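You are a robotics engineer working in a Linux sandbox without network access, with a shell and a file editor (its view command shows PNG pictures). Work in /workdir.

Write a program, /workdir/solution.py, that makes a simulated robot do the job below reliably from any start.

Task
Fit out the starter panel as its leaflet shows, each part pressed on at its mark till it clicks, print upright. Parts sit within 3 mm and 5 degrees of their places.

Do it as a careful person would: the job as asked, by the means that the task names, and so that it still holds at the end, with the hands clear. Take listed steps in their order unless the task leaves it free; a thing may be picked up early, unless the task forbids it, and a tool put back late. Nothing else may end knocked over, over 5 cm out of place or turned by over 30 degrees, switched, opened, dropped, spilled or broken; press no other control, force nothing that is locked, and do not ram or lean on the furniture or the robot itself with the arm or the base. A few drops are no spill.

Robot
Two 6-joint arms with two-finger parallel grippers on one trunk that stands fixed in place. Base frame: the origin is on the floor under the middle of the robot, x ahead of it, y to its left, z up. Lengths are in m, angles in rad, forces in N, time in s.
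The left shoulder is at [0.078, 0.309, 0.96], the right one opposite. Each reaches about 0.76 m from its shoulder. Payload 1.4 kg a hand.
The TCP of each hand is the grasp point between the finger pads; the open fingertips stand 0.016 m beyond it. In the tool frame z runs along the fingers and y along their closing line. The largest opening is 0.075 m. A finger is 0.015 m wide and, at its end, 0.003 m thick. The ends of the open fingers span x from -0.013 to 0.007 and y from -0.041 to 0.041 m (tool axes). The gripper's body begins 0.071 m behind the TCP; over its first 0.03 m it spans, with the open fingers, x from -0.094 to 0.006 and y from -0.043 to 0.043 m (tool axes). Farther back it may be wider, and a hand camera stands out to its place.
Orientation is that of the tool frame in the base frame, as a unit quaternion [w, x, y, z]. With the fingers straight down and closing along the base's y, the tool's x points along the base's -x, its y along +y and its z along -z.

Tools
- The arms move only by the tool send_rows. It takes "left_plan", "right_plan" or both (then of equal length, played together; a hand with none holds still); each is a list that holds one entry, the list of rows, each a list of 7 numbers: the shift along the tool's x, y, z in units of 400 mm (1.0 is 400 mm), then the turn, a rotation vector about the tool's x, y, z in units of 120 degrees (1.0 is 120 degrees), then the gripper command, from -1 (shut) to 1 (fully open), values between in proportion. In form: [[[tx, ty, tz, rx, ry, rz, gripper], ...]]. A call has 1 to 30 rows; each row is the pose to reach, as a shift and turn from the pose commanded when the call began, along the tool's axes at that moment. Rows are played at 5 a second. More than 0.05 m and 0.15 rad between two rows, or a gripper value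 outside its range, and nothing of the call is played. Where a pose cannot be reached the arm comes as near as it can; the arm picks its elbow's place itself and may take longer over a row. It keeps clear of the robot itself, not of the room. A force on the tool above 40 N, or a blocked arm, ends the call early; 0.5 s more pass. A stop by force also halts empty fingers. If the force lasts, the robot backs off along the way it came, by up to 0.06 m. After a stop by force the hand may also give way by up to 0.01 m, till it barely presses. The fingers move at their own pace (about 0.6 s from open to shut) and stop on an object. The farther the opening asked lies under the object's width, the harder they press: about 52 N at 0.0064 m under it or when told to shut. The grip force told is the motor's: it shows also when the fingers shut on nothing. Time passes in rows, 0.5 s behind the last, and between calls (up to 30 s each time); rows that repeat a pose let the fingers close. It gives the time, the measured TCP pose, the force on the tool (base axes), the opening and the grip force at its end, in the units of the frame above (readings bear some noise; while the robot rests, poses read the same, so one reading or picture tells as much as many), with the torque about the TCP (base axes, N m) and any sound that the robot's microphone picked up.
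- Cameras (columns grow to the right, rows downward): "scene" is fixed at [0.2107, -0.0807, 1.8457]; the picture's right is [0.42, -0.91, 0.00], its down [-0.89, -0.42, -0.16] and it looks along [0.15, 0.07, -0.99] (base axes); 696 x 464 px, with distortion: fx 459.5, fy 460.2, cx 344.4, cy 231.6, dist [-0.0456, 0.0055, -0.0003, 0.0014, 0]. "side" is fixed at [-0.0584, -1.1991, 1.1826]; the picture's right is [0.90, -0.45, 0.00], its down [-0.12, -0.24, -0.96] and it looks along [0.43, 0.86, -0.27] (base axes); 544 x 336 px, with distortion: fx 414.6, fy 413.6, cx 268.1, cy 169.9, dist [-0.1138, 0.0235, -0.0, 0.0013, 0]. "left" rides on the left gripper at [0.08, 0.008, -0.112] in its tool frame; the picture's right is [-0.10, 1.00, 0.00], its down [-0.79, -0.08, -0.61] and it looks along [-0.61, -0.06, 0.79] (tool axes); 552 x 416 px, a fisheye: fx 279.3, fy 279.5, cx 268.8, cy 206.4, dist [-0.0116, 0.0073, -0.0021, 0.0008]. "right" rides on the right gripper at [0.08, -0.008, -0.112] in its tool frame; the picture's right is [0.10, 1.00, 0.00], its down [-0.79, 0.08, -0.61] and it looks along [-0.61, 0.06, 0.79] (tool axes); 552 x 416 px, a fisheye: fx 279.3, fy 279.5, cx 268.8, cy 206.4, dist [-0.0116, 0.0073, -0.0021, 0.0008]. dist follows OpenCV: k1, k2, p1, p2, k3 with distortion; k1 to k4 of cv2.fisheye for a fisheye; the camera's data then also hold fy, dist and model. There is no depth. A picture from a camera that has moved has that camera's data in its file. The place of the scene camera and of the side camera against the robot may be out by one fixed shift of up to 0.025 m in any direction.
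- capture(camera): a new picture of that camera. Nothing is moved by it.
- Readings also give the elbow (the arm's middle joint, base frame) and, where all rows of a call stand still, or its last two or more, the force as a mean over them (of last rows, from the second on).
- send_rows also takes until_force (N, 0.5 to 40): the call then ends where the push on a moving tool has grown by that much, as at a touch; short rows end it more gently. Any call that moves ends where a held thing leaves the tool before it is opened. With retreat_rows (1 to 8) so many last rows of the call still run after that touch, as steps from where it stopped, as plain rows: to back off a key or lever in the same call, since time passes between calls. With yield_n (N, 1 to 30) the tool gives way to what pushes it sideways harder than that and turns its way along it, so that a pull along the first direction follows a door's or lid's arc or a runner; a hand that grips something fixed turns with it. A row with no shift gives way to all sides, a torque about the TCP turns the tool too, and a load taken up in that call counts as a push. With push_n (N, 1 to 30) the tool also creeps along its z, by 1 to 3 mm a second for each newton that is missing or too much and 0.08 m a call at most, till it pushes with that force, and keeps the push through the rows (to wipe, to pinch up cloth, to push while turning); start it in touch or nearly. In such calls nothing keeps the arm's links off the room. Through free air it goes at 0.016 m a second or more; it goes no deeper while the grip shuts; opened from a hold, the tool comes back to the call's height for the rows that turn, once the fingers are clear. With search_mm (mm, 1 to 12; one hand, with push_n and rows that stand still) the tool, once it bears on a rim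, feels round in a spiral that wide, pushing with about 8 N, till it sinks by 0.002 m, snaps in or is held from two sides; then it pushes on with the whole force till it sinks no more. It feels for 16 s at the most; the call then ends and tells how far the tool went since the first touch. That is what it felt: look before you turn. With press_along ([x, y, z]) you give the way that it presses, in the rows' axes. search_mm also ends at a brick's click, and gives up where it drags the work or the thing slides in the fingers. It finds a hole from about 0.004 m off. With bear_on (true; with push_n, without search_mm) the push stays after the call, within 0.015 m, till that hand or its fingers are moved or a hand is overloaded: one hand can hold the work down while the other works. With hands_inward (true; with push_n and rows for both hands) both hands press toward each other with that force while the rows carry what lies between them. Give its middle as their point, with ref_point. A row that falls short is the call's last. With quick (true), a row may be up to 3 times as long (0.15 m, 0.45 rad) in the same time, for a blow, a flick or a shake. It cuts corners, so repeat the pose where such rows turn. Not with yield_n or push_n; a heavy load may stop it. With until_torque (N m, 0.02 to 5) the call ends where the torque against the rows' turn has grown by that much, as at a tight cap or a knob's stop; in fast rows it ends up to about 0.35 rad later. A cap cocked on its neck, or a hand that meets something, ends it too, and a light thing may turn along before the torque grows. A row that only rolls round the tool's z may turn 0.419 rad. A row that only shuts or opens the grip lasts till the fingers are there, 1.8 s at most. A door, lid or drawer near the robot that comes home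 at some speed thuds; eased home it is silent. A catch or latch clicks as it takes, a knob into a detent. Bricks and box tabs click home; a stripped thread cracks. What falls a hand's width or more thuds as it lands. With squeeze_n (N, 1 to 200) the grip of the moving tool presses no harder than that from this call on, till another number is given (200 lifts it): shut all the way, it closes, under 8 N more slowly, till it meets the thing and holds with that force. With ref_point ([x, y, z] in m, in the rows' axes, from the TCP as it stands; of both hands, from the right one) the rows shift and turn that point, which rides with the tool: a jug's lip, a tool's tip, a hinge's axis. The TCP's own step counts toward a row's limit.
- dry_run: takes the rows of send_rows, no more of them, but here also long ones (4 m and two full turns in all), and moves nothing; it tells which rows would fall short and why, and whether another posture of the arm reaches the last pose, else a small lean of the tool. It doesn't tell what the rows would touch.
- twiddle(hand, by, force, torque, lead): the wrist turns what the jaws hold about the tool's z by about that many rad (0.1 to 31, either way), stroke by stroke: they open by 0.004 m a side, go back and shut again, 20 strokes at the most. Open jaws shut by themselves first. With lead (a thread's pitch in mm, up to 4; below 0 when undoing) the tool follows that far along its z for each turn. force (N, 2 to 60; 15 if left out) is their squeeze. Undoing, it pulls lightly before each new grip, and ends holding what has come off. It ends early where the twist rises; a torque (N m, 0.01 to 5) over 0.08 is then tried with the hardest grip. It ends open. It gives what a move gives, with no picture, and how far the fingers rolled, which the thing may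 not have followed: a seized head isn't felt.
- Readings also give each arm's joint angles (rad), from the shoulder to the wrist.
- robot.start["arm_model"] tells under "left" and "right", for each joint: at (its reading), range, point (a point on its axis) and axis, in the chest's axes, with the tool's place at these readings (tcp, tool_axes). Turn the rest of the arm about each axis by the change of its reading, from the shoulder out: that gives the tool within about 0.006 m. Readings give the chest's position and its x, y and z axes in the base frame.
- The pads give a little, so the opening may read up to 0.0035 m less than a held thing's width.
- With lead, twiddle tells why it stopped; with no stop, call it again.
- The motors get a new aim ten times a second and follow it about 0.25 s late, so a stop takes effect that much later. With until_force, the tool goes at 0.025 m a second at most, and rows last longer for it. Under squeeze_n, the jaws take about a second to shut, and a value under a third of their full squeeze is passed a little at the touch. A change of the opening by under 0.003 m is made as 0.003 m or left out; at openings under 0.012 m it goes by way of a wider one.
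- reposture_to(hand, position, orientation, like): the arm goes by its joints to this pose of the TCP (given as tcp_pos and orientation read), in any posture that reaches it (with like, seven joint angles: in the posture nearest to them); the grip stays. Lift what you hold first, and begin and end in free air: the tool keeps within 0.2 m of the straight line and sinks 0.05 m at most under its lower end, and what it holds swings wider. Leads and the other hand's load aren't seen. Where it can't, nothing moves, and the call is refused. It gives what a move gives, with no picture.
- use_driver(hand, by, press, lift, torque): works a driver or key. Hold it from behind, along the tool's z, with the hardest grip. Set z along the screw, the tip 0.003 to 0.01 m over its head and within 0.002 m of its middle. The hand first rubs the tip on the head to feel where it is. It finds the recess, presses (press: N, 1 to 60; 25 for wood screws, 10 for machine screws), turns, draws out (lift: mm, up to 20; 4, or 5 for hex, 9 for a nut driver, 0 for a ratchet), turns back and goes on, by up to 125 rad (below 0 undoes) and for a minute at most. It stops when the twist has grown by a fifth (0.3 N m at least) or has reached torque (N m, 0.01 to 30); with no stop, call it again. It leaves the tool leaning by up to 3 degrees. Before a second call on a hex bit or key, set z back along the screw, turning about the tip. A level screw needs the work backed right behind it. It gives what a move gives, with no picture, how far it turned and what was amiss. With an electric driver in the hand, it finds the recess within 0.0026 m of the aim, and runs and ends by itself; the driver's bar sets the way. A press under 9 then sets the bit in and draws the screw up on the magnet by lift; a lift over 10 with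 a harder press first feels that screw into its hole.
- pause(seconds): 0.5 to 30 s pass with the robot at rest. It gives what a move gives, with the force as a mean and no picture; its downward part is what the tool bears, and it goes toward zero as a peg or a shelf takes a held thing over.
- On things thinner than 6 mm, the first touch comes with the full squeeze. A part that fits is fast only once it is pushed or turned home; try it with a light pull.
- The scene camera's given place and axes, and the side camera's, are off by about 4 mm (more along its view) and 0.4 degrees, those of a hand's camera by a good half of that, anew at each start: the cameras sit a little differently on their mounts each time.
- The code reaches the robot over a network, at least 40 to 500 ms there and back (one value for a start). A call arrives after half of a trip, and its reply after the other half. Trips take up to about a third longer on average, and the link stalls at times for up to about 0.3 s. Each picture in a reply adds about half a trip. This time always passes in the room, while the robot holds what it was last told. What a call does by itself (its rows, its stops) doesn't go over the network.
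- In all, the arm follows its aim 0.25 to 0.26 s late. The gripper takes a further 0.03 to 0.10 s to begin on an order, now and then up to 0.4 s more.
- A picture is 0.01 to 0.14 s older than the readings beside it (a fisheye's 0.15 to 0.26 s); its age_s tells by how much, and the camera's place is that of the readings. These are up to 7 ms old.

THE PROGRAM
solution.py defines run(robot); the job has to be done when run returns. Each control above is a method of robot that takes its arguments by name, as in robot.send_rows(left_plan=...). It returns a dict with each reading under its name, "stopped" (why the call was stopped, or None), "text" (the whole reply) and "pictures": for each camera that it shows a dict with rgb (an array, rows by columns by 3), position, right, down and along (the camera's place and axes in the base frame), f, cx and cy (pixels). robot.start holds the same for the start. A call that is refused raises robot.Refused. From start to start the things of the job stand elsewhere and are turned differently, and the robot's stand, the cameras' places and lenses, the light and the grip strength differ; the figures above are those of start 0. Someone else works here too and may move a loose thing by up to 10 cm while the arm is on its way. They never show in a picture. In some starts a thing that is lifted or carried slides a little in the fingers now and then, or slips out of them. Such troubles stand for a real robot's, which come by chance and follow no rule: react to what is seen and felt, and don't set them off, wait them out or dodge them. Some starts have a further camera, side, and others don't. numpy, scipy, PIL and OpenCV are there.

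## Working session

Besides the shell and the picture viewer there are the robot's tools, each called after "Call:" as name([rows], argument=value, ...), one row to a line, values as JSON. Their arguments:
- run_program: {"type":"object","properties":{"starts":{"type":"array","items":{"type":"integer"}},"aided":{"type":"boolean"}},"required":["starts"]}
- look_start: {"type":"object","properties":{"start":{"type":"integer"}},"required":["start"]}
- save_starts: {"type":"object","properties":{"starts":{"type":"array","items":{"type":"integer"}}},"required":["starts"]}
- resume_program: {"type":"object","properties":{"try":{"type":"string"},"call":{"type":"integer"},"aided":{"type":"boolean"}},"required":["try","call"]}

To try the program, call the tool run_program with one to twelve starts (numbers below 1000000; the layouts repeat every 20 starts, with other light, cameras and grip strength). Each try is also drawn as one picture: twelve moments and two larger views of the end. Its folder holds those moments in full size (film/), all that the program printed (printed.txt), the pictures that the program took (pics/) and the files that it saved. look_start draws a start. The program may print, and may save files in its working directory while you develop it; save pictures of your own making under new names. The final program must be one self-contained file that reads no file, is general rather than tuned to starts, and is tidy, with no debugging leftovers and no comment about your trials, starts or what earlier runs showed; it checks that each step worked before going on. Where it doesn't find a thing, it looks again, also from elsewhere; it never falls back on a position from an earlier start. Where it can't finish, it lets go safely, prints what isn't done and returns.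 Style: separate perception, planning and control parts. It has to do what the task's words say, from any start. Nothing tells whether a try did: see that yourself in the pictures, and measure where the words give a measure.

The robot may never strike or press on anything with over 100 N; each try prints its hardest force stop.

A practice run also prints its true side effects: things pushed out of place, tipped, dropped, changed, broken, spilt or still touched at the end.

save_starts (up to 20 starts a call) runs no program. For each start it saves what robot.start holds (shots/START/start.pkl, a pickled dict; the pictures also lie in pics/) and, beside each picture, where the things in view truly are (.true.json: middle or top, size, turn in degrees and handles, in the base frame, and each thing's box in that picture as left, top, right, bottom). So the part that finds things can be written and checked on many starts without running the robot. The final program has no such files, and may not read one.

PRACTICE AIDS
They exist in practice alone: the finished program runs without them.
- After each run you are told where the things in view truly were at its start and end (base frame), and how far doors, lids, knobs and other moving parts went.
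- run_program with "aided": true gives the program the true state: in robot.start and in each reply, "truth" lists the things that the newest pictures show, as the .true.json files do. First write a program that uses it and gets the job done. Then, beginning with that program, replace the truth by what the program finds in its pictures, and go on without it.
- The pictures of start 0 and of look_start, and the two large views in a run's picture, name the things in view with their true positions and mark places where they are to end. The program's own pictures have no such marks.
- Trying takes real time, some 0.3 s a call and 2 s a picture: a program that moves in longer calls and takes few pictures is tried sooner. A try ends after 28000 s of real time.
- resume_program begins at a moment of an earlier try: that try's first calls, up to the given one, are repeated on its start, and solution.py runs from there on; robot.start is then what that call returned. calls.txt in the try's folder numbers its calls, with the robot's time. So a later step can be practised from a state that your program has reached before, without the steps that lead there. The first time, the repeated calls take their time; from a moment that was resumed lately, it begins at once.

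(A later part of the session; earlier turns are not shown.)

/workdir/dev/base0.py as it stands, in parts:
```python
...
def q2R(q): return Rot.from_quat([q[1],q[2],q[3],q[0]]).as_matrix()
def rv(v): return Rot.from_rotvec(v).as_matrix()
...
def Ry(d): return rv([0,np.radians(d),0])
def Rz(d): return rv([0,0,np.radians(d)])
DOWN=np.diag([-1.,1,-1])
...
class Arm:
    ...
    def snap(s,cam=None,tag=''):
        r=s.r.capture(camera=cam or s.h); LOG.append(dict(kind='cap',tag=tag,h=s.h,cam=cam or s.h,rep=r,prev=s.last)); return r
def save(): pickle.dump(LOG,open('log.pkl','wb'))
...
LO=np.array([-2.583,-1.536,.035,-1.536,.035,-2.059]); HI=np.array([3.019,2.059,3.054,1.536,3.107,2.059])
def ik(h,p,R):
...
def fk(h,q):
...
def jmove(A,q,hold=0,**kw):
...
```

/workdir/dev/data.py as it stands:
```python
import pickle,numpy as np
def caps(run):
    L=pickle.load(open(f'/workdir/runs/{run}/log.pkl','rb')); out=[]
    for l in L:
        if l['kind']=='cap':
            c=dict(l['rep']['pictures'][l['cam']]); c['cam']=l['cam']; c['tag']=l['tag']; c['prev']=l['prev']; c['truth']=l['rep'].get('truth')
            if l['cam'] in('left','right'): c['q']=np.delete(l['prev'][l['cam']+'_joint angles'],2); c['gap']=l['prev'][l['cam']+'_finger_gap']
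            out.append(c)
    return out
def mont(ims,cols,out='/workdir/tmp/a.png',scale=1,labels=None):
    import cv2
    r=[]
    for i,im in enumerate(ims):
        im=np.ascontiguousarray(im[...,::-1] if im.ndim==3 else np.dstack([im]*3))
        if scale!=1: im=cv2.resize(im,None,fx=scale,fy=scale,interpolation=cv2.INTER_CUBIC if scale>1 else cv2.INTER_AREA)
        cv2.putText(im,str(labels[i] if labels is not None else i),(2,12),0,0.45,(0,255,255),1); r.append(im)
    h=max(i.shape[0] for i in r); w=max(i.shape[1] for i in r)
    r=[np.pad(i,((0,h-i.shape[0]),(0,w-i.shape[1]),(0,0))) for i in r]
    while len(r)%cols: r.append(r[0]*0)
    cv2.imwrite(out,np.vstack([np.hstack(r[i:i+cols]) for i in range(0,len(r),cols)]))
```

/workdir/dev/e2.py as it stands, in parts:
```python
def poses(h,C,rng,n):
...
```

View /workdir/tmp/a.png

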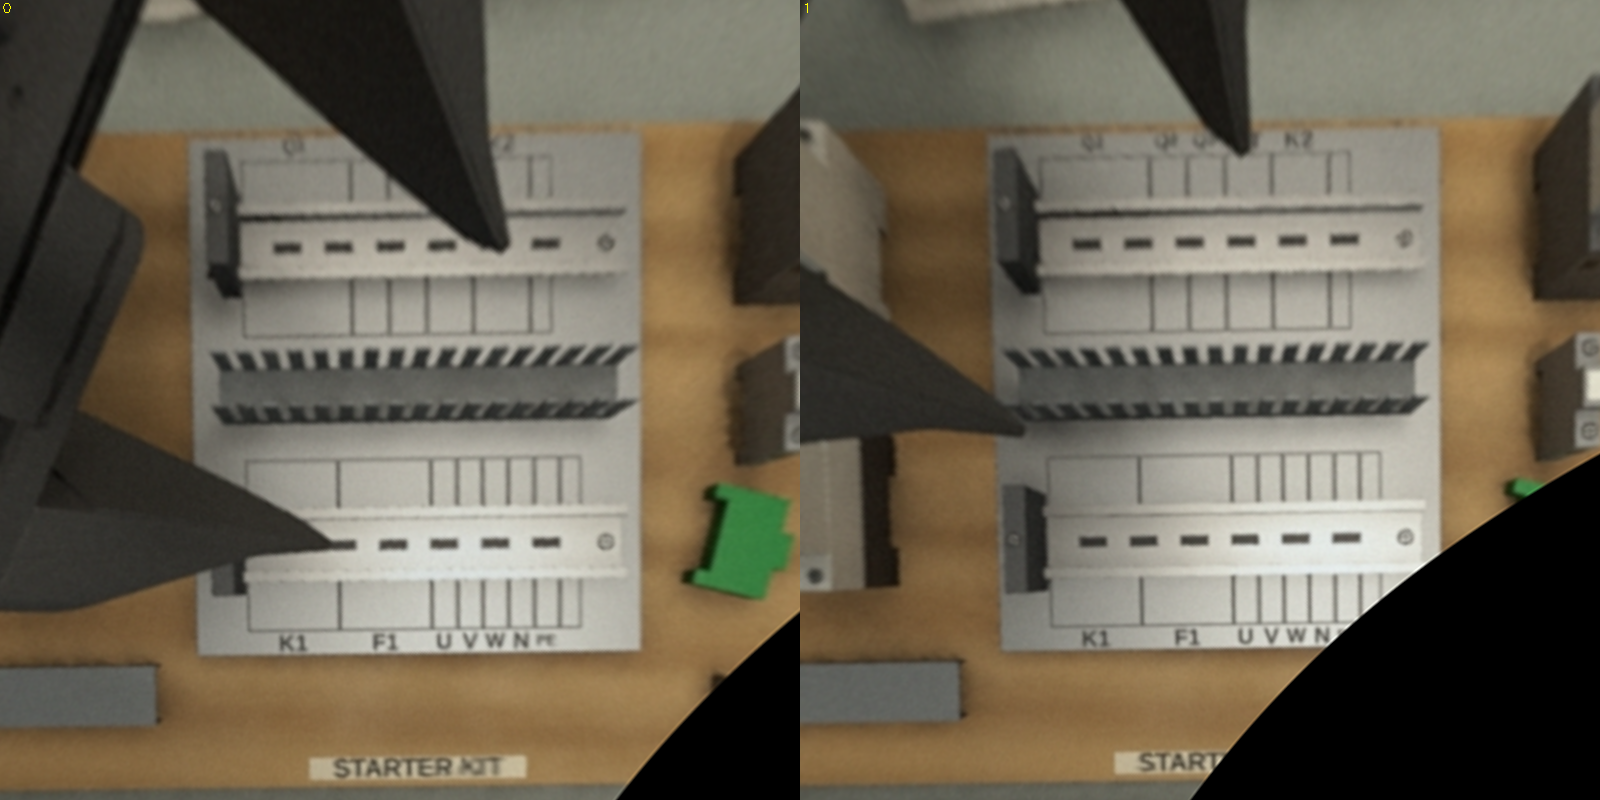

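```bash
cd /workdir; mkdir -p src; cat > src/a_geometry.py <<'E'
import itertools

import cv2
import numpy as np
from scipy.spatial.transform import Rotation

MM = 0.001
HANDS = ("left", "right")
X, Y, Z = np.eye(3)


# =============================================================================
# Geometry.  Poses are 4 x 4 matrices; a twist is (shift, rotation vector).
# =============================================================================

def turn(rotvec):
    return cv2.Rodrigues(np.asarray(rotvec, float))[0]


def about(axis, degrees):
    return turn(np.asarray(axis) * np.radians(degrees))


def rotvec(R):
    return Rotation.from_matrix(R).as_rotvec()


def pose(R=np.eye(3), p=(0, 0, 0)):
    T = np.eye(4)
    T[:3, :3], T[:3, 3] = R, p
    return T


def shift(p):
    return pose(p=p)


def inverse(T):
    return pose(T[:3, :3].T, -T[:3, :3].T @ T[:3, 3])


def apply(T, points):
    return np.asarray(points) @ T[:3, :3].T + T[:3, 3]


def from_twist(twist):
    return pose(turn(twist[3:]), twist[:3])


def to_twist(T):
    return np.r_[T[:3, 3], rotvec(T[:3, :3])]


def apart(A, B):
    """Distance (m) and angle (degrees) between two poses."""
    twist = to_twist(inverse(A) @ B)
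    return np.linalg.norm(twist[:3]), np.degrees(np.linalg.norm(twist[3:]))


def unit(v):
    return v / (np.linalg.norm(v, axis=-1, keepdims=True) + 1e-12)
E
cat > tmp/pan.py <<'E'
# bundle adjustment of the panel's flat features
import sys; sys.path[:0]=['dev','src']
from data import *
from a_geometry import *
from scipy.optimize import least_squares
from scipy.ndimage import gaussian_filter1d as g1
def projc(c,Xc):
    r=np.hypot(Xc[...,0],Xc[...,1])+1e-12; t=np.arctan2(r,Xc[...,2]); k=c['dist']
    d=t*(1+k[0]*t**2+k[1]*t**4+k[2]*t**6+k[3]*t**8)/r
    return np.stack([c['f']*d*Xc[...,0]+c['cx'],c['fy']*d*Xc[...,1]+c['cy']],-1)
def rect(c,T,z,res=.5,ex=130,ey=150):
    x,y=np.meshgrid(np.arange(-ex,ex+.01,res),np.arange(ey,-ey-.01,-res))
    uv=projc(c,apply(inverse(T),np.stack([x,y,x*0+z],-1)*MM)).astype('f4')
    return cv2.remap(c['rgb'],uv,None,cv2.INTER_CUBIC),cv2.remap(c['ok'].astype('u1'),uv,None,cv2.INTER_NEAREST)>0
def load(run,centre):
    C=[c for c in caps(run) if c['cam'] in HANDS]
    W=inverse(pose(about(Z,-90),[*centre,.729]))
    for h in HANDS:
        S=np.array([c['rgb'].max(2) for c in C if c['cam']==h and c['tag']!='ramp'])
        if not len(S): continue
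        ok=np.percentile(S,85,axis=0)>100
        ok=cv2.erode(cv2.morphologyEx(ok.astype('u1'),cv2.MORPH_OPEN,np.ones((5,5))),np.ones((7,7)))>0
        for c in C:
            if c['cam']==h: c['ok']=ok
    for c in C: c['T0']=W@pose(np.c_[c['right'],c['down'],c['along']],c['position']); c['T0'][:3,:3]=turn(rotvec(c['T0'][:3,:3])); c['T']=c['T0'].copy()
    return C
def hp(im,ok,s1,s2):
    g=np.log(im[...,2].astype('f4')+10); w=ok.astype('f4')
    b=lambda s: cv2.GaussianBlur(g*w,(0,0),s)/(cv2.GaussianBlur(w,(0,0),s)+1e-6)
    return (b(s1)-b(s2))*w
P0=dict(hx=110,hy=130,ry=75,mh=43,sx=-63.3,sp=25.5,sl=7,sw=2.5,sz=3.5,u0=-86,u1=-32,u2=-13.5,u3=5.5,u4=28.5,u5=56.5,u6=66.5,l0=-86,l1=-40,l2=6,l3=19,l4=32,l5=44.5,l6=57.5,l7=70,l8=80.5)
def segs(p):
    S=[];z=2
    hx,hy=p['hx'],130
    # kind: 0 dark line, +1 brighter on the left of the direction
    for a,b in (((-hx,-hy),(hx,-hy)),((hx,-hy),(hx,hy)),((hx,hy),(-hx,hy)),((-hx,hy),(-hx,-hy))): S.append(((*a,z),(*b,z),1,60))
    for s,n,m in ((1,'u',7),(-1,'l',9)):
        y=s*p['ry']
        for e in (-1,1):
            S.append(((p[n+'0'],y+e*p['mh'],z),(p[n+str(m-1)],y+e*p['mh'],z),0,40))
            for i in range(m): S.append(((p[n+str(i)],y+e*25,z),(p[n+str(i)],y+e*40,z),0,6))
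        for i in range(6):
            x=p['sx']+i*p['sp'];l,w=p['sl'],p['sw']
            for a,b,k in (((-l+1,-w),(l-1,-w),4),((l,-w+1),(l,w-1),2),((l-1,w),(-l+1,w),4),((-l,w-1),(-l,-w+1),2)): S.append(((x+a[0],y+a[1],p['sz']),(x+b[0],y+b[1],p['sz']),-1,k))
    P=[];D=[];K=[]
    for a,b,k,n in S:
        a,b=np.array(a),np.array(b); t=(np.arange(n)+.5)/n
        P.append(a+t[:,None]*(b-a)); D.append(np.tile(unit(b-a),(n,1))); K+=[k]*n
    return np.vstack(P)*MM,np.vstack(D),np.array(K)
def coarse(c,p):
    P,D,K=segs(p); tm=np.full((341,301,3),80,'u1'); tm[40:301,40:261]=200; tm[155:186,50:251]=80
    for s in(1,-1):
        for i in range(6):
            x=int(150+p['sx']+i*p['sp']); tm[170-s*75-2:170-s*75+3,x-7:x+8]=60
    for q,d in zip(P[K==0]/MM,D[K==0]): cv2.line(tm,(int(150.5+q[0]-2*d[0]),int(170.5-q[1]+2*d[1])),(int(150.5+q[0]+2*d[0]),int(170.5-q[1]-2*d[1])),(110,)*3)
    im,ok=rect(c,c['T'],2,1,190,210)
    r=cv2.matchTemplate(hp(im,ok,2,12),hp(tm,np.ones(tm.shape[:2]),2,12),cv2.TM_CCORR)
    iy,ix=np.unravel_index(r.argmax(),r.shape)
    c['T']=shift([-(ix-40)*MM,(iy-40)*MM,0])@c['T']
def match(c,P,D,K,R):
    Ti=inverse(c['T']); uv=projc(c,apply(Ti,P)); t=unit(projc(c,apply(Ti,P+D*MM))-uv); n=np.c_[t[:,1],-t[:,0]]
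    s=np.arange(-R-3,R+3.01,.5)
    G=(uv[:,None]+n[:,None]*s[None,:,None]).astype('f4')
    g=np.log(c['rgb'].astype('f4')+10); g=g[...,2]*.5+g[...,1]*.3+g[...,0]*.2
    pr=sum(cv2.remap(g,(G+k*t[:,None]).astype('f4'),None,cv2.INTER_CUBIC) for k in(-1,0,1))/3
    ok=cv2.remap(c['ok'].astype('u1'),G,None,cv2.INTER_NEAREST).min(1)>0
    resp=np.where((K==0)[:,None],g1(pr,1.8,order=2)*4,g1(pr,1.4,order=1)*K[:,None])[:,6:-6]; s=s[6:-6]
    i=np.clip((resp*np.exp(-.5*(s/R)**2)).argmax(1),1,len(s)-2); a=np.arange(len(P))
    l,m,r=resp[a,i-1],resp[a,i],resp[a,i+1]
    off=s[i]+.5*np.clip(.5*(l-r)/(l-2*m+r-1e-9),-1,1)
    ok&=(m>.015)&(m>=l)&(m>=r)
    out=np.cross(D,Z); ok&=~((K==1)&(((c['T'][:3,3]-P)*out).sum(1)>0))
    return np.where(ok)[0],(uv+n*off[:,None])[ok],n[ok]
def fit(c,P,D,K,Rs):
    for R in Rs:
        i,q,n=match(c,P,D,K,R)
        f=lambda x:((projc(c,apply(inverse(c['T']@from_twist(x)),P[i]))-q)*n).sum(1)
        s=least_squares(lambda x:np.r_[f(x),x[:3]*50,x[3:]*20],np.zeros(6),loss='cauchy',f_scale=R/5,max_nfev=8)
        r=f(s.x); c['T']=c['T']@from_twist(s.x)
    c['m']=(i,q,n); c['good']=(abs(r)<.5).mean(); c['n']=len(r); c['med']=np.median(abs(r))
if __name__=='__main__':
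    ALL={r:load(r,ce) for r,ce in (('004_start4',(.4,0)),('004_start13',(.45,-.05)),('004_start16',(.5,0)))}
    p=dict(P0); names=[k for k in p if k!='hy']
    for it in range(3):
        P,D,K=segs(p); H=0;g=0
        dP=[(segs({**p,k:p[k]+.01})[0]-P)/.01 for k in names]
        for r,C in ALL.items():
            for c in C:
                if it==0 or c['good']<.7: c['T']=c['T0'].copy(); coarse(c,p); fit(c,P,D,K,(10,8,6,4,3,2))
                else: fit(c,P,D,K,(2,))
                if c['good']>.6 and c['tag']!='ramp':
                    i,q,n=c['m']; f=lambda x,d=0:((projc(c,apply(inverse(c['T']@from_twist(x)),P[i]+d))-q)*n).sum(1)
                    r0=f(np.zeros(6)); w=1/(1+(r0/.4)**2)
                    A=np.array([(f(e*1e-6)-r0)/1e-6 for e in np.eye(6)]).T; B=np.array([(f(np.zeros(6),d[i]*.01)-r0)/.01 for d in dP]).T
                    B=B-A@np.linalg.solve(A.T@(w[:,None]*A),A.T@(w[:,None]*B))
                    H=H+B.T@(w[:,None]*B); g=g+B.T@(w*r0)
            print(r,np.percentile([c['good'] for c in C],[0,10,50]).round(2),np.median([c['med'] for c in C]))
        for k,d in zip(names,-np.linalg.solve(H+np.eye(len(names)),g)): p[k]=round(float(p[k]+d),2)
        print(p)
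    pickle.dump((p,ALL),open('tmp/pan.pkl','wb'))
E
time python3 tmp/pan.py
```

```text
004_start4 [0.55 0.64 0.7 ] 0.33683744964693174
004_start13 [0.54 0.65 0.7 ] 0.30605087700129163
004_start16 [0.43 0.57 0.72] 0.29363289010414634
{'hx': 111.8, 'hy': 130, 'ry': 74.65, 'mh': 43.14, 'sx': -64.4, 'sp': 25.77, 'sl': 6.96, 'sw': 2.36, 'sz': 3.24, 'u0': -87.16, 'u1': -32.6, 'u2': -13.87, 'u3': 5.11, 'u4': 28.49, 'u5': 57.0, 'u6': 67.28, 'l0': -87.09, 'l1': -40.57, 'l2': 6.34, 'l3': 19.53, 'l4': 32.36, 'l5': 45.31, 'l6': 58.48, 'l7': 71.23, 'l8': 81.62}
004_start4 [0.53 0.86 0.94] 0.13203027927623706
004_start13 [0.55 0.84 0.91] 0.13898241129069983
004_start16 [0.44 0.56 0.89] 0.15925534840684066
{'hx': 112.66, 'hy': 130, 'ry': 74.56, 'mh': 43.18, 'sx': -64.52, 'sp': 25.86, 'sl': 6.91, 'sw': 2.31, 'sz': 3.1, 'u0': -87.21, 'u1': -32.46, 'u2': -13.69, 'u3': 5.29, 'u4': 28.75, 'u5': 57.35, 'u6': 67.68, 'l0': -87.13, 'l1': -40.43, 'l2': 6.67, 'l3': 19.91, 'l4': 32.73, 'l5': 45.76, 'l6': 58.98, 'l7': 71.78, 'l8': 82.17}
004_start4 [0.56 0.89 0.96] 0.1037748531779093
004_start13 [0.57 0.86 0.96] 0.101742570597294
004_start16 [0.43 0.57 0.91] 0.1279732977135762
{'hx': 113.02, 'hy': 130, 'ry': 74.53, 'mh': 43.2, 'sx': -64.37, 'sp': 25.88, 'sl': 6.89, 'sw': 2.3, 'sz': 3.08, 'u0': -87.02, 'u1': -32.25, 'u2': -13.48, 'u3': 5.51, 'u4': 28.98, 'u5': 57.6, 'u6': 67.95, 'l0': -86.97, 'l1': -40.23, 'l2': 6.91, 'l3': 20.16, 'l4': 32.98, 'l5': 46.03, 'l6': 59.26, 'l7': 72.07, 'l8': 82.47}
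real	1m31.378s
user	1m28.272s
sys	0m4.756s
```

```bash
cd /workdir; cat > tmp/cal.py <<'E'
import sys; sys.path[:0]=['dev','src']
from a_geometry import *
import pickle, base0
from scipy.optimize import least_squares
np.set_printoptions(suppress=True,linewidth=200)
p,ALL=pickle.load(open('tmp/pan.pkl','rb'))
# nominal FK against readings
D=[(c['cam'],c['q'],np.array(c['prev'][c['cam']+'_tcp_pos'])) for C in ALL.values() for c in C]
def res(P):
    base0.UP,base0.FORE,base0.FO,base0.WR,base0.TZ,base0.TX,base0.OFF=P
    return np.concatenate([base0.fk(h,q)[0]-p for h,q,p in D])
s=least_squares(res,[.264,.2522,.2402,.0768,.1636,.044,.02]); print(s.x.round(5),s.fun.std(),abs(s.fun).max())
def FK(h,q): p,R=base0.fk(h,q); return pose(R,p)
def jac(h,q):
    T=FK(h,q); return np.array([np.r_[(FK(h,q+e*1e-6)[:3,3]-T[:3,3]),rotvec(FK(h,q+e*1e-6)[:3,:3]@T[:3,:3].T)]/1e-6 for e in np.eye(6)]).T
def grav(h,q):
    T=FK(h,q); J=jac(h,q); r=T[:3,:3]@[-.044,0,-.09]
    t=np.array([-(J[:3,i]+np.cross(J[3:,i],r))[2] for i in range(6)])*10
    t[1]+=(np.sin(q[1])*.264*2.5+np.sin(q[1]+q[2]-.24)*.25*1.3)*10; t[2]+=np.sin(q[1]+q[2]-.24)*.25*13
    return t
cen={'004_start4':(.4,0),'004_start13':(.45,-.05),'004_start16':(.5,0)}
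if __name__=='__main__':
  for r,C in ALL.items():
    W=pose(about(Z,-90),[*cen[r],.729])
    for h in HANDS:
        S=[c for c in C if c['cam']==h and c['good']>.8 and c['tag']!='ramp']
        M=[inverse(FK(h,c['q']))@W@c['T0'] for c in S]; M0=M[0]
        print(r,h,len(S),'mount',M0[:3,3].round(4),(np.std([to_twist(inverse(M0)@m) for m in M],0)*1000).round(2))
        for c in S: c['g']=grav(h,c['q'])
        for name,use in (('off',[0,0]),('off+sag',[1,0]),('off+sag+play',[1,1])):
            def res(x):
                out=[]
                for c in S:
                    T=c['T'].copy(); T[:3,3]*=1+x[18]
                    q=c['q']+x[:6]+use[0]*x[19:25]*c['g']+use[1]*x[25:31]*np.tanh(c['g']/.05)
                    E=inverse(W@from_twist(x[12:18])@T)@FK(h,q)@M0@from_twist(x[6:12])
                    out.append(to_twist(M0@E@inverse(M0))*[1000,1000,1000,200,200,200])
                return np.r_[np.ravel(out),x[:6]*10,x[6:9]*200,x[9:12]*100,x[12:15]*10,x[15:18]*1000,x[19:]*10]
            s=least_squares(res,np.zeros(31),loss='soft_l1'); e=s.fun[:6*len(S)].reshape(-1,6)
            print('  ',name,(e.std(0)*[1,1,1,5,5,5]).round(2),'off',(s.x[:6]*1000).round(0),'cam',(s.x[6:12]*1000).round(1),'pan',(s.x[12:15]*1000).round(1),'sc',s.x[18].round(4),(s.x[20:25]*1000).round(1),(s.x[26:31]*1000).round(1))
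E
time python3 tmp/cal.py
```

```text
[0.26402 0.2524  0.24054 0.07402 0.16636 0.04401 0.01982] 0.00027690746146005366 0.0008639727924433932
004_start4 left 28 mount [ 0.0807  0.009  -0.1121] [0.2  0.21 0.27 1.17 1.29 1.12]
   off [0.86 1.01 1.23 4.54 4.75 5.79] off [-10.   1.  14.  15. -14. -19.] cam [ 0.6  2.2 -4.2 -3.3  3.7  2.6] pan [ -0.3 -12.    6.5] sc -0.0352 [0. 0. 0. 0. 0.] [0. 0. 0. 0. 0.]
   off+sag [0.85 0.97 1.24 4.55 4.43 5.79] off [ -8.   6.  -1.  16. -13. -18.] cam [ 0.6  1.6 -3.  -2.9  3.6  2.5] pan [  0.8 -11.4   5.8] sc -0.0364 [-0.2  1.5 12.1 -0.3  0.1] [0. 0. 0. 0. 0.]
   off+sag+play [0.85 0.98 1.23 4.46 4.45 5.79] off [ -8.   3.  -1.  16. -14. -18.] cam [ 0.6  1.5 -2.9 -2.9  3.7  2.6] pan [  0.8 -11.3   5.6] sc -0.0366 [-0.2  1.5  9.7  1.5  0.1] [ 3.4 -0.5  0.6 -0.4  2.7]
004_start4 right 25 mount [ 0.0795 -0.0084 -0.1113] [0.18 0.24 0.2  1.   1.43 1.17]
   off [0.89 0.84 1.15 3.58 4.59 5.32] off [ -7.   3.  30. -31.  -0. -33.] cam [ 1.2  0.7 -1.3 -8.8  2.7  0.9] pan [ 1.9 -6.1  0.2] sc -0.0303 [0. 0. 0. 0. 0.] [0. 0. 0. 0. 0.]
   off+sag [0.9  0.81 1.07 3.59 4.57 5.28] off [ -7. -16.  51. -18.  -1. -32.] cam [ 1.1  0.9 -1.3 -8.8  2.6  0.9] pan [ 1.6 -6.3  6.6] sc -0.0319 [ 0.9 -5.2 10.9 -8.7  0.1] [0. 0. 0. 0. 0.]
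   off+sag+play [0.86 0.81 1.05 2.96 4.4  5.25] off [ -7.  -6.  29. -19.  -1. -33.] cam [ 1.1  0.8 -1.  -8.7  2.6  0.9] pan [ 1.3 -6.1  6.6] sc -0.0332 [ 0.6 -6.7  4.4 -6.3  0.1] [-6.  29.4  3.1 -0.7  2.9]
004_start13 left 25 mount [ 0.0807  0.009  -0.1119] [0.3  0.29 0.4  2.69 1.98 1.57]
   off [0.97 0.91 0.94 2.59 2.42 3.65] off [-10.  -2.   7. -15. -16.  22.] cam [-0.5  1.5  1.8  0.   6.3  4.6] pan [ 2.  -2.8  6.6] sc -0.0433 [0. 0. 0. 0. 0.] [0. 0. 0. 0. 0.]
   off+sag [0.94 0.88 0.91 2.68 2.16 3.62] off [-10.  -2.   8. -15. -16.  22.] cam [-0.5  0.9  2.5  0.2  6.1  4.5] pan [ 2.3 -2.4  5.8] sc -0.043 [ 0.1 -0.8 10.2  4.2  0.1] [0. 0. 0. 0. 0.]
   off+sag+play [0.94 0.83 0.94 2.78 1.98 3.64] off [ -9.  -2.   2. -11. -16.  23.] cam [-0.4  0.9  2.6  0.3  6.2  4.5] pan [ 2.3 -2.6  6.7] sc -0.0435 [ 0.2 -0.2 12.8  2.3  0.1] [-2.1  1.7 -2.9  0.4  2.5]
004_start13 right 28 mount [ 0.0791 -0.0089 -0.1112] [0.31 0.25 0.35 2.19 2.01 1.59]
   off [0.92 0.85 0.99 4.28 6.22 2.77] off [  2.  -1.  26.  18.  -4. -25.] cam [ 1.1  1.3 -3.9 -5.4 -2.4 -2.9] pan [ -1.1 -19.    3. ] sc -0.0421 [0. 0. 0. 0. 0.] [0. 0. 0. 0. 0.]
   off+sag [0.9  0.78 1.03 4.09 5.13 2.67] off [  2.  -4.  -6.  27.  -4. -26.] cam [ 1.   1.3 -3.5 -4.6 -2.4 -2.8] pan [ -2.3 -16.3   7.9] sc -0.0438 [  0.1   2.7  10.4 -20.3   0.1] [0. 0. 0. 0. 0.]
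   off+sag+play [0.92 0.77 1.05 4.01 4.9  2.7 ] off [  2.  -1.  -4.  27.  -3. -26.] cam [ 1.   1.3 -3.3 -4.5 -2.3 -2.7] pan [ -2.2 -16.4   7.7] sc -0.0447 [  0.1   3.    0.3 -26.3   0.1] [-1.4 -3.6  2.6  1.3  1.1]
004_start16 left 25 mount [ 0.0805  0.009  -0.1118] [0.22 0.22 0.3  0.88 1.14 1.08]
   off [0.96 0.75 0.9  3.06 3.91 4.51] off [-0. -5.  9.  6.  3. -3.] cam [-1.5  2.5 -1.3 -2.3 -1.5 -0.2] pan [ 1.9 -9.4  8.5] sc -0.0322 [0. 0. 0. 0. 0.] [0. 0. 0. 0. 0.]
   off+sag [0.97 0.75 0.85 2.86 3.91 4.5 ] off [-0. -9. 31.  7.  3. -4.] cam [-1.5  2.3 -1.2 -1.9 -1.4 -0.1] pan [ 1.7 -9.5  8.4] sc -0.0307 [ 0.3 -4.   5.   5.9  0. ] [0. 0. 0. 0. 0.]
   off+sag+play [0.95 0.75 0.85 2.84 3.89 4.49] off [-1. -5. 17.  2.  3. -4.] cam [-1.5  2.2 -1.3 -1.9 -1.4 -0.1] pan [ 1.7 -9.5  8.4] sc -0.0304 [ 0.3 -4.5  5.2  1.8  0. ] [-4.9 16.9  5.7  1.1  0.8]
004_start16 right 17 mount [ 0.0792 -0.0089 -0.1112] [0.27 0.29 0.25 0.99 0.97 1.31]
   off [2.29 1.4  1.21 5.59 3.77 4.15] off [  0.  31. -45. 101. -20. -67.] cam [ 1.2  2.9 -3.   2.7  3.7  1.2] pan [ -4.7 -19.8   9.2] sc -0.0242 [0. 0. 0. 0. 0.] [0. 0. 0. 0. 0.]
   off+sag [2.31 1.35 1.13 5.49 3.88 4.17] off [   1.   45. -114.   90.  -20.  -66.] cam [ 1.3  1.6 -1.3  2.8  4.1  1.5] pan [ -5.8 -18.8   2.9] sc -0.0246 [-0.5 12.1 -2.1  8.2  0. ] [0. 0. 0. 0. 0.]
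   off+sag+play [2.32 1.3  1.14 5.65 3.63 4.17] off [  2.  21. -59. 112. -20. -66.] cam [ 1.4  1.7 -1.6  2.9  4.5  1.6] pan [ -6.  -19.2   3.5] sc -0.0236 [-0.4 12.7  4.6  4.   0. ] [ 21.  -59.1 -21.9   0.9   0.8]
real	1m16.479s
user	1m12.616s
sys	0m0.275s
```

```bash
cd /workdir; sed -i 's/^UP,FORE,FO,WR,TZ,TX,OFF=.*/UP,FORE,FO,WR,TZ,TX,OFF=.264,.25224,.24017,.074,.1664,.044,.02/' dev/base0.py
cat > dev/e3.py <<'E'
GP=np.array([[x,y,z] for y in(-.05,0,.05) for x,z in((0,.016),(-.05,-.03),(-.1,-.07),(.01,-.04),(.1,-.1),(.06,-.09),(-.1,-.16))])
def safe(p,R,T,C,m=.022):
    P=p+GP@R.T
    if P[:,2].min()<.729+m: return False
    if ((abs(P[:,0]-C[0])<.15)&(abs(P[:,1]-C[1])<.14)&(P[:,2]<.78+m)).any(): return False
    if ((P[:,1]<C[1]+.18)&(P[:,1]>C[1]-.37)&(P[:,0]>C[0]+.13+(P[:,2]-.72)*.55)).any(): return False
    for t in T:
        if ((np.linalg.norm(P[:,:2]-t['centre'][:2],axis=1)<np.linalg.norm(t['size'])/2+.035)&(P[:,2]<t['foot_top_z'][1]+m)).any(): return False
    return True
def good(q): return q is not None and (q>LO+.06).all() and (q<HI-.06).all() and q[2]>.55
def views(h,c,T,C,rng,n):
    out=[]
    for k in range(6000):
        R=rv([*rng.normal(0,.5,2),0])@Rz(rng.uniform(-130,130))@DOWN
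        if R[2,2]>-.55: continue
        look=R@np.array([-.2,0,.98]); d=rng.uniform(.11,.17)
        p=c-look*d-R@[.08,0,-.112]
        if not safe(p,R,T,C): continue
        up=p+[0,0,max(0,.845-(p+GP@R.T)[:,2].min())]
        q,qu=ik(h,p,R),ik(h,up,R)
        if good(q) and good(qu): out.append((look,d,q,qu))
    ch=[]
    for k in range(n):
        if not out: break
        sc=[(min([np.linalg.norm(o[0]-x[0]) for x in ch]) if ch else -3*o[0][2])-6*o[1] for o in out]
        ch.append(out.pop(int(np.argmax(sc))))
    return sorted(ch,key=lambda o:o[2][5])
WANT={0.19:['wide breaker','narrow breaker','blue timer','relay socket','rail contactor','cover','overload relay','grey terminal','green terminal','black contact block','orange relay','end stop'],
 0.2:['wide breaker','blue timer','relay socket','rail contactor','overload relay','orange relay','black contact block','blue terminal','green terminal','panel'],
 0.25:['relay socket','narrow breaker','end stop','orange relay','black contact block','hand']}
def run(robot):
    A={h:Arm(robot,h) for h in ('left','right')}
    rng=np.random.default_rng(0); T=robot.start['truth']
    nb=[t for t in T if t['name']=='narrow breaker']
    C=np.array([np.mean([t['centre'][0] for t in nb])+.002,nb[0]['centre'][1]-.325,.73])
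    want=WANT[round(T[0]['centre'][1],2)]
    try:
        park=np.array([-.9,.1,1.6,1.3,1.57,0])
        for h in A: jmove(A[h],park,quiet=True)
        for h in A:
            a=A[h]; todo=[]
            for n in want:
                if n=='panel': todo+=[(n,C+[x,.05 if h=='left' else -.05,.02]) for x in(-.07,0,.07)]
                elif n=='cover':
                    if h=='left': todo+=[(n,C+[-.15,y,0]) for y in(.13,.3)]
                elif n!='hand':
                    c=np.array([t for t in T if t['name']==n][0]['centre'])
                    if (c[1]>C[1])==(h=='left'): todo.append((n,c))
            for n,c in todo:
                for look,d,q,qu in views(h,c,T,C,rng,5):
                    jmove(a,qu,quiet=True); jmove(a,q,hold=3,quiet=True); a.snap(tag=n); jmove(a,qu,quiet=True)
            jmove(a,park,quiet=True)
        if 'hand' in want:
            R=Rz(90)@Ry(-75)@DOWN
            jmove(A['right'],ik('right',np.array([.3,-.13,1.02])-R@[.08,0,-.112],R),quiet=True)
            for yaw,gap in((0,.075),(-45,.075),(-90,.075),(-90,.04),(-90,0),(0,0),(60,.04)):
                R=Rz(yaw)@DOWN
                jmove(A['left'],ik('left',np.array([.3,.15,.96])+R@[.03,0,0],R),gap=gap,hold=5,quiet=True); A['right'].snap(tag='hand'); A['left'].snap(tag='own')
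    finally: save()
E
cat dev/base0.py dev/e3.py > solution.py; python3 -c "
from solution import *
R=Rz(90)@Ry(-75)@DOWN
print(ik('right',np.array([.3,-.13,1.02])-R@[.08,0,-.112],R))
for yaw in (0,-45,-90,60):
    R=Rz(yaw)@DOWN; print(ik('left',np.array([.3,.15,.96])+R@[.03,0,0],R))
"
```

```text
[ 0.55724145 -0.20418846  2.13922671  0.10472487  0.6097384  -0.39368092]
[0.53344287 0.09009487 1.81030744 1.24119035 1.57079633 0.53344287]
[ 0.56921047  0.09648186  1.80329526  1.24181553  1.57079633 -0.21618769]
[ 0.59945248  0.07386187  1.82793733  1.23979345  1.57079633 -0.97134384]
[0.50911774 0.04440056 1.85922852 1.23796358 1.57079633 1.5563153 ]
```

```bash
cd /workdir; sed -i 's/,(60,.04))/,(20,.04))/' dev/e3.py; cat dev/base0.py dev/e3.py > solution.py
```

```text
(no output)
```

Call:
run_program(starts=[4,8,6], aided=true)

```text
start 4: the program ran to its end; ended at 210 s after 154 calls; force stops 0; side effects: none; picture: runs/005_start4/film.png
truly, at the start (base frame, m): wide breaker middle [0.458, 0.19, 0.766], turned -90.0 degrees; narrow breaker middle [0.458, 0.325, 0.766], turned -90.0 degrees; narrow breaker middle [0.338, 0.325, 0.766], turned -90.0 degrees; blue timer middle [0.436, 0.4, 0.736], turned 90.0 degrees; relay socket middle [0.323, 0.408, 0.733], turned -83.0 degrees; end stop middle [0.253, -0.22, 0.734], turned -81.0 degrees; rail contactor middle [0.338, 0.185, 0.768], turned -90.0 degrees; overload relay middle [0.473, -0.18, 0.765], turned -90.0 degrees; grey terminal middle [0.383, -0.165, 0.75], turned -90.0 degrees; grey terminal middle [0.383, -0.265, 0.75], turned -90.0 degrees; grey terminal middle [0.231, -0.172, 0.735], turned 147.0 degrees; blue terminal middle [0.286, -0.375, 0.734], turned -90.0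 degrees; green terminal middle [0.319, -0.159, 0.735], turned -66.0 degrees; end stop middle [0.243, -0.269, 0.734], turned -117.0 degrees; orange relay middle [0.485, -0.407, 0.73], turned -62.0 degrees; black contact block middle [0.473, -0.258, 0.745], turned -90.0 degrees
truly, at the end (base frame, m): wide breaker middle [0.458, 0.19, 0.766], turned -90.0 degrees; narrow breaker middle [0.458, 0.325, 0.766], turned -90.0 degrees; narrow breaker middle [0.338, 0.325, 0.766], turned -90.0 degrees; blue timer middle [0.436, 0.4, 0.736], turned 90.0 degrees; relay socket middle [0.323, 0.408, 0.733], turned -83.0 degrees; end stop middle [0.253, -0.22, 0.734], turned -81.0 degrees; rail contactor middle [0.338, 0.185, 0.768], turned -90.0 degrees; overload relay middle [0.473, -0.18, 0.765], turned -90.0 degrees; grey terminal middle [0.383, -0.165, 0.75], turned -90.0 degrees; grey terminal middle [0.383, -0.265, 0.75], turned -90.0 degrees; grey terminal middle [0.231, -0.172, 0.735], turned 147.0 degrees; blue terminal middle [0.286, -0.375, 0.734], turned -90.0 degrees; green terminal middle [0.319, -0.159, 0.735], turned -66.0 degrees; end stop middle [0.243, -0.269, 0.734], turned -117.0 degrees; orange relay middle [0.485, -0.407, 0.73], turned -62.0 degrees; black contact block middle [0.473, -0.258, 0.745], turned -90.0 degrees
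left  t=62.7 qerr [  -3. -299. -223.  535.   11.   12.] F [0.3, 1.6, 2.1] None ["left hand out of reach, approached as far as the arm can: row 1 (row 1: the arm would meet the robot's body; short by 0.013 m and 0.0 rad)"] rt 0.7
left  t=69.2 qerr [  343.  -146.  -218.   321.    10. -1136.] F [-3.0, -2.5, -3.4] None ["left hand out of reach, approached as far as the arm can: row 4 (row 4: the arm would meet the robot's body; short by 0.002 m and 0.157 rad)"] rt 1.1
left  t=70.0 qerr [  561.  -207.  -203.   331.    12. -1896.] F [-2.5, -2.6, -3.4] None ["left hand out of reach, approached as far as the arm can: row 1 (row 1: the arm would meet the robot's body; short by 0.004 m and 0.105 rad)"] rt 0.4
left  t=70.8 qerr [  561.  -598.  -400.   919.    12. -1896.] F [-2.0, -2.8, -4.0] None ["left hand out of reach, approached as far as the arm can: row 1 (row 1: the arm would meet the robot's body; short by 0.033 m and 0.0 rad)"] rt 0.4
left  t=72.0 qerr [  473.  -230.  -467.   609.    11. -1964.] F [0.1, -2.9, -4.4] None ['left hand out of reach, approached as far as the arm can: row 3 (row 3: joint 4 at its end (1 is at the shoulder); short by 0.02 m and 0.0 rad)'] rt 0.7
left  t=72.8 qerr [ 680. -669.  555.  218. -135. -421.] F [-0.9, -0.2, -4.6] None ['left hand out of reach, approached as far as the arm can: row 1 (row 1: joint 4 at its end (1 is at the shoulder); short by 0.016 m and 0.087 rad)'] rt 0.5
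right  t=200.9 qerr [ -13. -533. -187.  731.  -21.  -11.] F [3.5, 1.2, 1.0] None ["right hand out of reach, approached as far as the arm can: row 1 (row 1: the arm would meet the robot's body; short by 0.033 m and 0.0 rad)"] rt 0.7
right  t=209.6 qerr [ 848.  -53.  112.  220.  322. 1292.] F [-5.6, 0.1, -3.0] None ['right hand out of reach, approached as far as the arm can: row 4 (row 4: joint 4 at its end (1 is at the shoulder); short by 0.011 m and 0.035 rad)'] rt 0.8

start 8: the program ran to its end; ended at 410 s after 287 calls; force stops 0; side effects: none; picture: runs/005_start8/film.png
truly, at the start (base frame, m): wide breaker middle [0.551, 0.195, 0.752], turned 0.0 degrees; narrow breaker middle [0.458, 0.325, 0.766], turned -90.0 degrees; narrow breaker middle [0.338, 0.325, 0.766], turned -90.0 degrees; blue timer middle [0.458, 0.268, 0.764], turned -90.0 degrees; relay socket middle [0.267, 0.381, 0.74], turned -4.0 degrees; end stop middle [0.236, 0.015, 0.734], turned -29.0 degrees; rail contactor middle [0.384, 0.156, 0.751], turned -42.0 degrees; overload relay middle [0.47, -0.422, 0.742], turned 113.0 degrees; grey terminal middle [0.39, -0.158, 0.735], turned 175.0 degrees; grey terminal middle [0.383, -0.265, 0.75], turned -90.0 degrees; grey terminal middle [0.242, -0.265, 0.735], turned 19.0 degrees; blue terminal middle [0.383, -0.315, 0.75], turned -90.0 degrees; green terminal middle [0.383, -0.215, 0.75], turned -90.0 degrees; end stop middle [0.25, -0.171, 0.734], turned 59.0 degrees; orange relay middle [0.473, -0.325, 0.749], turned -90.0 degrees; black contact block middle [0.5, -0.175, 0.745], turned 24.0 degrees
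truly, at the end (base frame, m): wide breaker middle [0.551, 0.195, 0.752], turned 0.0 degrees; narrow breaker middle [0.458, 0.325, 0.766], turned -90.0 degrees; narrow breaker middle [0.338, 0.325, 0.766], turned -90.0 degrees; blue timer middle [0.458, 0.268, 0.764], turned -90.0 degrees; relay socket middle [0.267, 0.381, 0.74], turned -4.0 degrees; end stop middle [0.236, 0.015, 0.734], turned -29.0 degrees; rail contactor middle [0.384, 0.156, 0.751], turned -42.0 degrees; overload relay middle [0.47, -0.422, 0.742], turned 113.0 degrees; grey terminal middle [0.39, -0.158, 0.735], turned 175.0 degrees; grey terminal middle [0.383, -0.265, 0.75], turned -90.0 degrees; grey terminal middle [0.242, -0.265, 0.735], turned 19.0 degrees; blue terminal middle [0.383, -0.315, 0.75], turned -90.0 degrees; green terminal middle [0.383, -0.215, 0.75], turned -90.0 degrees; end stop middle [0.25, -0.171, 0.734], turned 59.0 degrees; orange relay middle [0.473, -0.325, 0.749], turned -90.0 degrees; black contact block middle [0.5, -0.175, 0.745], turned 24.0 degrees
left  t=20.6 qerr [  -9. -114.  -80.  221.  -22.  -11.] F [1.4, -1.3, 3.8] None ["left hand out of reach, approached as far as the arm can: row 2 (row 2: the arm would meet the robot's body; short by 0.022 m and 0.0 rad)"] rt 0.6

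start 6: the program ran to its end; ended at 181 s after 93 calls; force stops 0; side effects: none; picture: runs/005_start6/film.png
truly, at the start (base frame, m): wide breaker middle [0.583, 0.254, 0.755], turned 0.0 degrees; narrow breaker middle [0.508, 0.375, 0.766], turned -90.0 degrees; narrow breaker middle [0.388, 0.375, 0.766], turned -90.0 degrees; blue timer middle [0.459, 0.459, 0.735], turned 82.0 degrees; relay socket middle [0.388, 0.312, 0.744], turned -90.0 degrees; end stop middle [0.348, -0.165, 0.745], turned -90.0 degrees; rail contactor middle [0.388, 0.235, 0.768], turned -90.0 degrees; overload relay middle [0.523, -0.13, 0.765], turned -90.0 degrees; grey terminal middle [0.433, -0.115, 0.75], turned -90.0 degrees; grey terminal middle [0.433, -0.215, 0.75], turned -90.0 degrees; grey terminal middle [0.282, -0.142, 0.735], turned -136.0 degrees; blue terminal middle [0.283, -0.277, 0.735], turned -16.0 degrees; green terminal middle [0.433, -0.165, 0.75], turned -90.0 degrees; end stop middle [0.348, -0.215, 0.745], turned -90.0 degrees; orange relay middle [0.44, -0.329, 0.737], turned -90.0 degrees; black contact block middle [0.518, -0.372, 0.736], turned -158.0 degrees
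truly, at the end (base frame, m): wide breaker middle [0.583, 0.254, 0.755], turned 0.0 degrees; narrow breaker middle [0.508, 0.375, 0.766], turned -90.0 degrees; narrow breaker middle [0.388, 0.375, 0.766], turned -90.0 degrees; blue timer middle [0.459, 0.459, 0.735], turned 82.0 degrees; relay socket middle [0.388, 0.312, 0.744], turned -90.0 degrees; end stop middle [0.348, -0.165, 0.745], turned -90.0 degrees; rail contactor middle [0.388, 0.235, 0.768], turned -90.0 degrees; overload relay middle [0.523, -0.13, 0.765], turned -90.0 degrees; grey terminal middle [0.433, -0.115, 0.75], turned -90.0 degrees; grey terminal middle [0.433, -0.215, 0.75], turned -90.0 degrees; grey terminal middle [0.282, -0.142, 0.735], turned -136.0 degrees; blue terminal middle [0.283, -0.277, 0.735], turned -16.0 degrees; green terminal middle [0.433, -0.165, 0.75], turned -90.0 degrees; end stop middle [0.348, -0.215, 0.745], turned -90.0 degrees; orange relay middle [0.44, -0.329, 0.737], turned -90.0 degrees; black contact block middle [0.518, -0.372, 0.736], turned -158.0 degrees
```

```bash
cd /workdir; cat > tmp/v1.py <<'E'
import sys; sys.path[:0]=['dev','src']
from data import *
ALL=[]
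for r in ('005_start4','005_start8','005_start6'):
    for i,c in enumerate(caps(r)): c['id']=f'{r[-1]}:{i}'; ALL.append(c)
def show(tags,out,cols=5,scale=1.3):
    S=[c for t in tags for c in ALL if c['tag']==t]
    mont([c['rgb'][0:210,150:400][::-1,::-1] for c in S],cols,out,scale,[c['id'] for c in S])
if __name__=='__main__':
    show(['wide breaker','narrow breaker','blue timer'],'tmp/a.png',6,1.1)
    S=[c for c in ALL if c['tag'] in('hand',)]
    mont([c['rgb'][::-1,::-1] for c in S[:6]],3,'tmp/b.png',1,[c['id'] for c in S])
E
python3 tmp/v1.py
```

```text
(no output)
```

View /workdir/tmp/a.png

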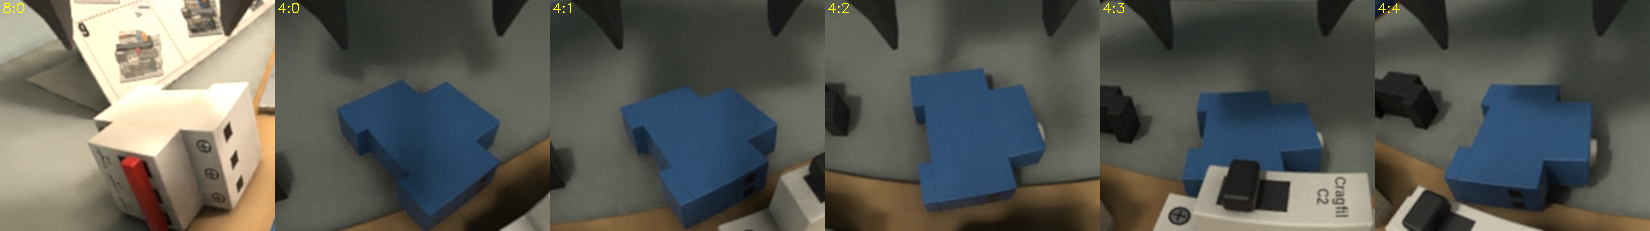

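View /workdir/tmp/b.png

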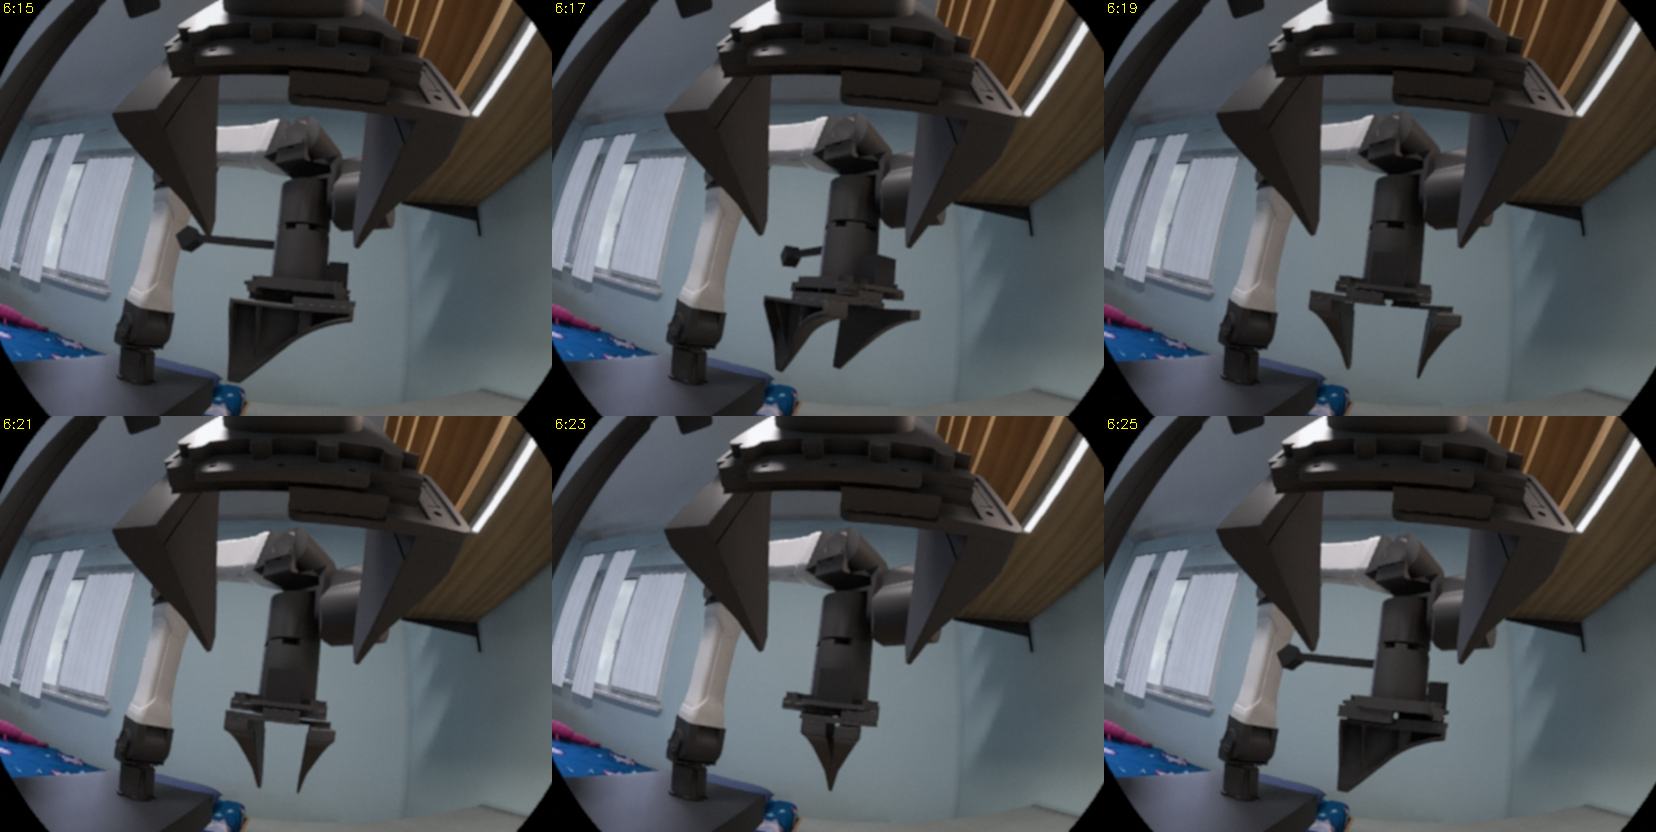

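```bash
cd /workdir; cat > tmp/v2.py <<'E'
from v1 import *
from pan import *
import base0
show(['relay socket','black contact block','orange relay'],'tmp/a.png',7,.95)
def grid(im,x0,y1,res,step=10):
    im=im.copy(); h,w=im.shape[:2]; o=im.copy()
    for x in range(int(np.ceil(x0/step))*step,int(x0+w*res),step):
        u=int(round((x-x0)/res)); cv2.line(o,(u,0),(u,h),(255,0,0) if x%50==0 else (255,255,0))
    for y in range(int(y1//step)*step,int(y1-h*res),-step):
        v=int(round((y1-y)/res)); cv2.line(o,(0,v),(w,v),(255,0,0) if y%50==0 else (255,255,0))
    return cv2.addWeighted(im,.75,o,.25,0)
D={c['id']:c for c in ALL}; ims=[]
for i,plane in (('6:25','xz'),('6:23','yz'),('6:19','yz')):
    c=D[i]; Tc=pose(np.c_[c['right'],c['down'],c['along']],c['position']); Tt=pose(base0.q2R(c['prev']['left_orientation']),c['prev']['left_tcp_pos'])
    x0,x1=(-150,110) if plane=='xz' else (-100,100) if i=='6:19' else (-60,60)
    a,b=np.meshgrid(np.arange(x0,x1,.35),np.arange(-260,40,.35))
    P=np.stack([a,a*0,b] if plane=='xz' else [a*0,a,b],-1)*MM
    im=cv2.remap(c['rgb'],projc(c,apply(inverse(Tc)@Tt,P)).astype('f4'),None,cv2.INTER_CUBIC)
    ims.append(grid((255*(im/200).clip(0,1)**.6).astype('u1'),x0,260,.35))
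mont([np.hstack(ims)],1,'tmp/b.png')
E
python3 tmp/v2.py
python3 - <<'E'
s=open('/workdir/dev/e3.py').read()
s=s.replace("rng.uniform(.11,.17)","rng.uniform(.12,.21)").replace("m=.022","m=.014").replace("+.035)","+.02)").replace("    if P[:,2].min()","    if ((P[:,0]<.22)&(P[:,2]<.93)).any(): return False\n    if P[:,2].min()")
i=s.index('WANT='); j=s.index('def run')
s=s[:i]+"WANT={0.19:['wide breaker','narrow breaker','rail contactor','overload relay'],0.2:['wide breaker','blue timer','rail contactor','overload relay'],0.25:['cover','grey terminal','blue terminal']}\n"+s[j:]
open('/workdir/dev/e3.py','w').write(s)
E
cat dev/base0.py dev/e3.py > solution.py
```

```text
(no output)
```

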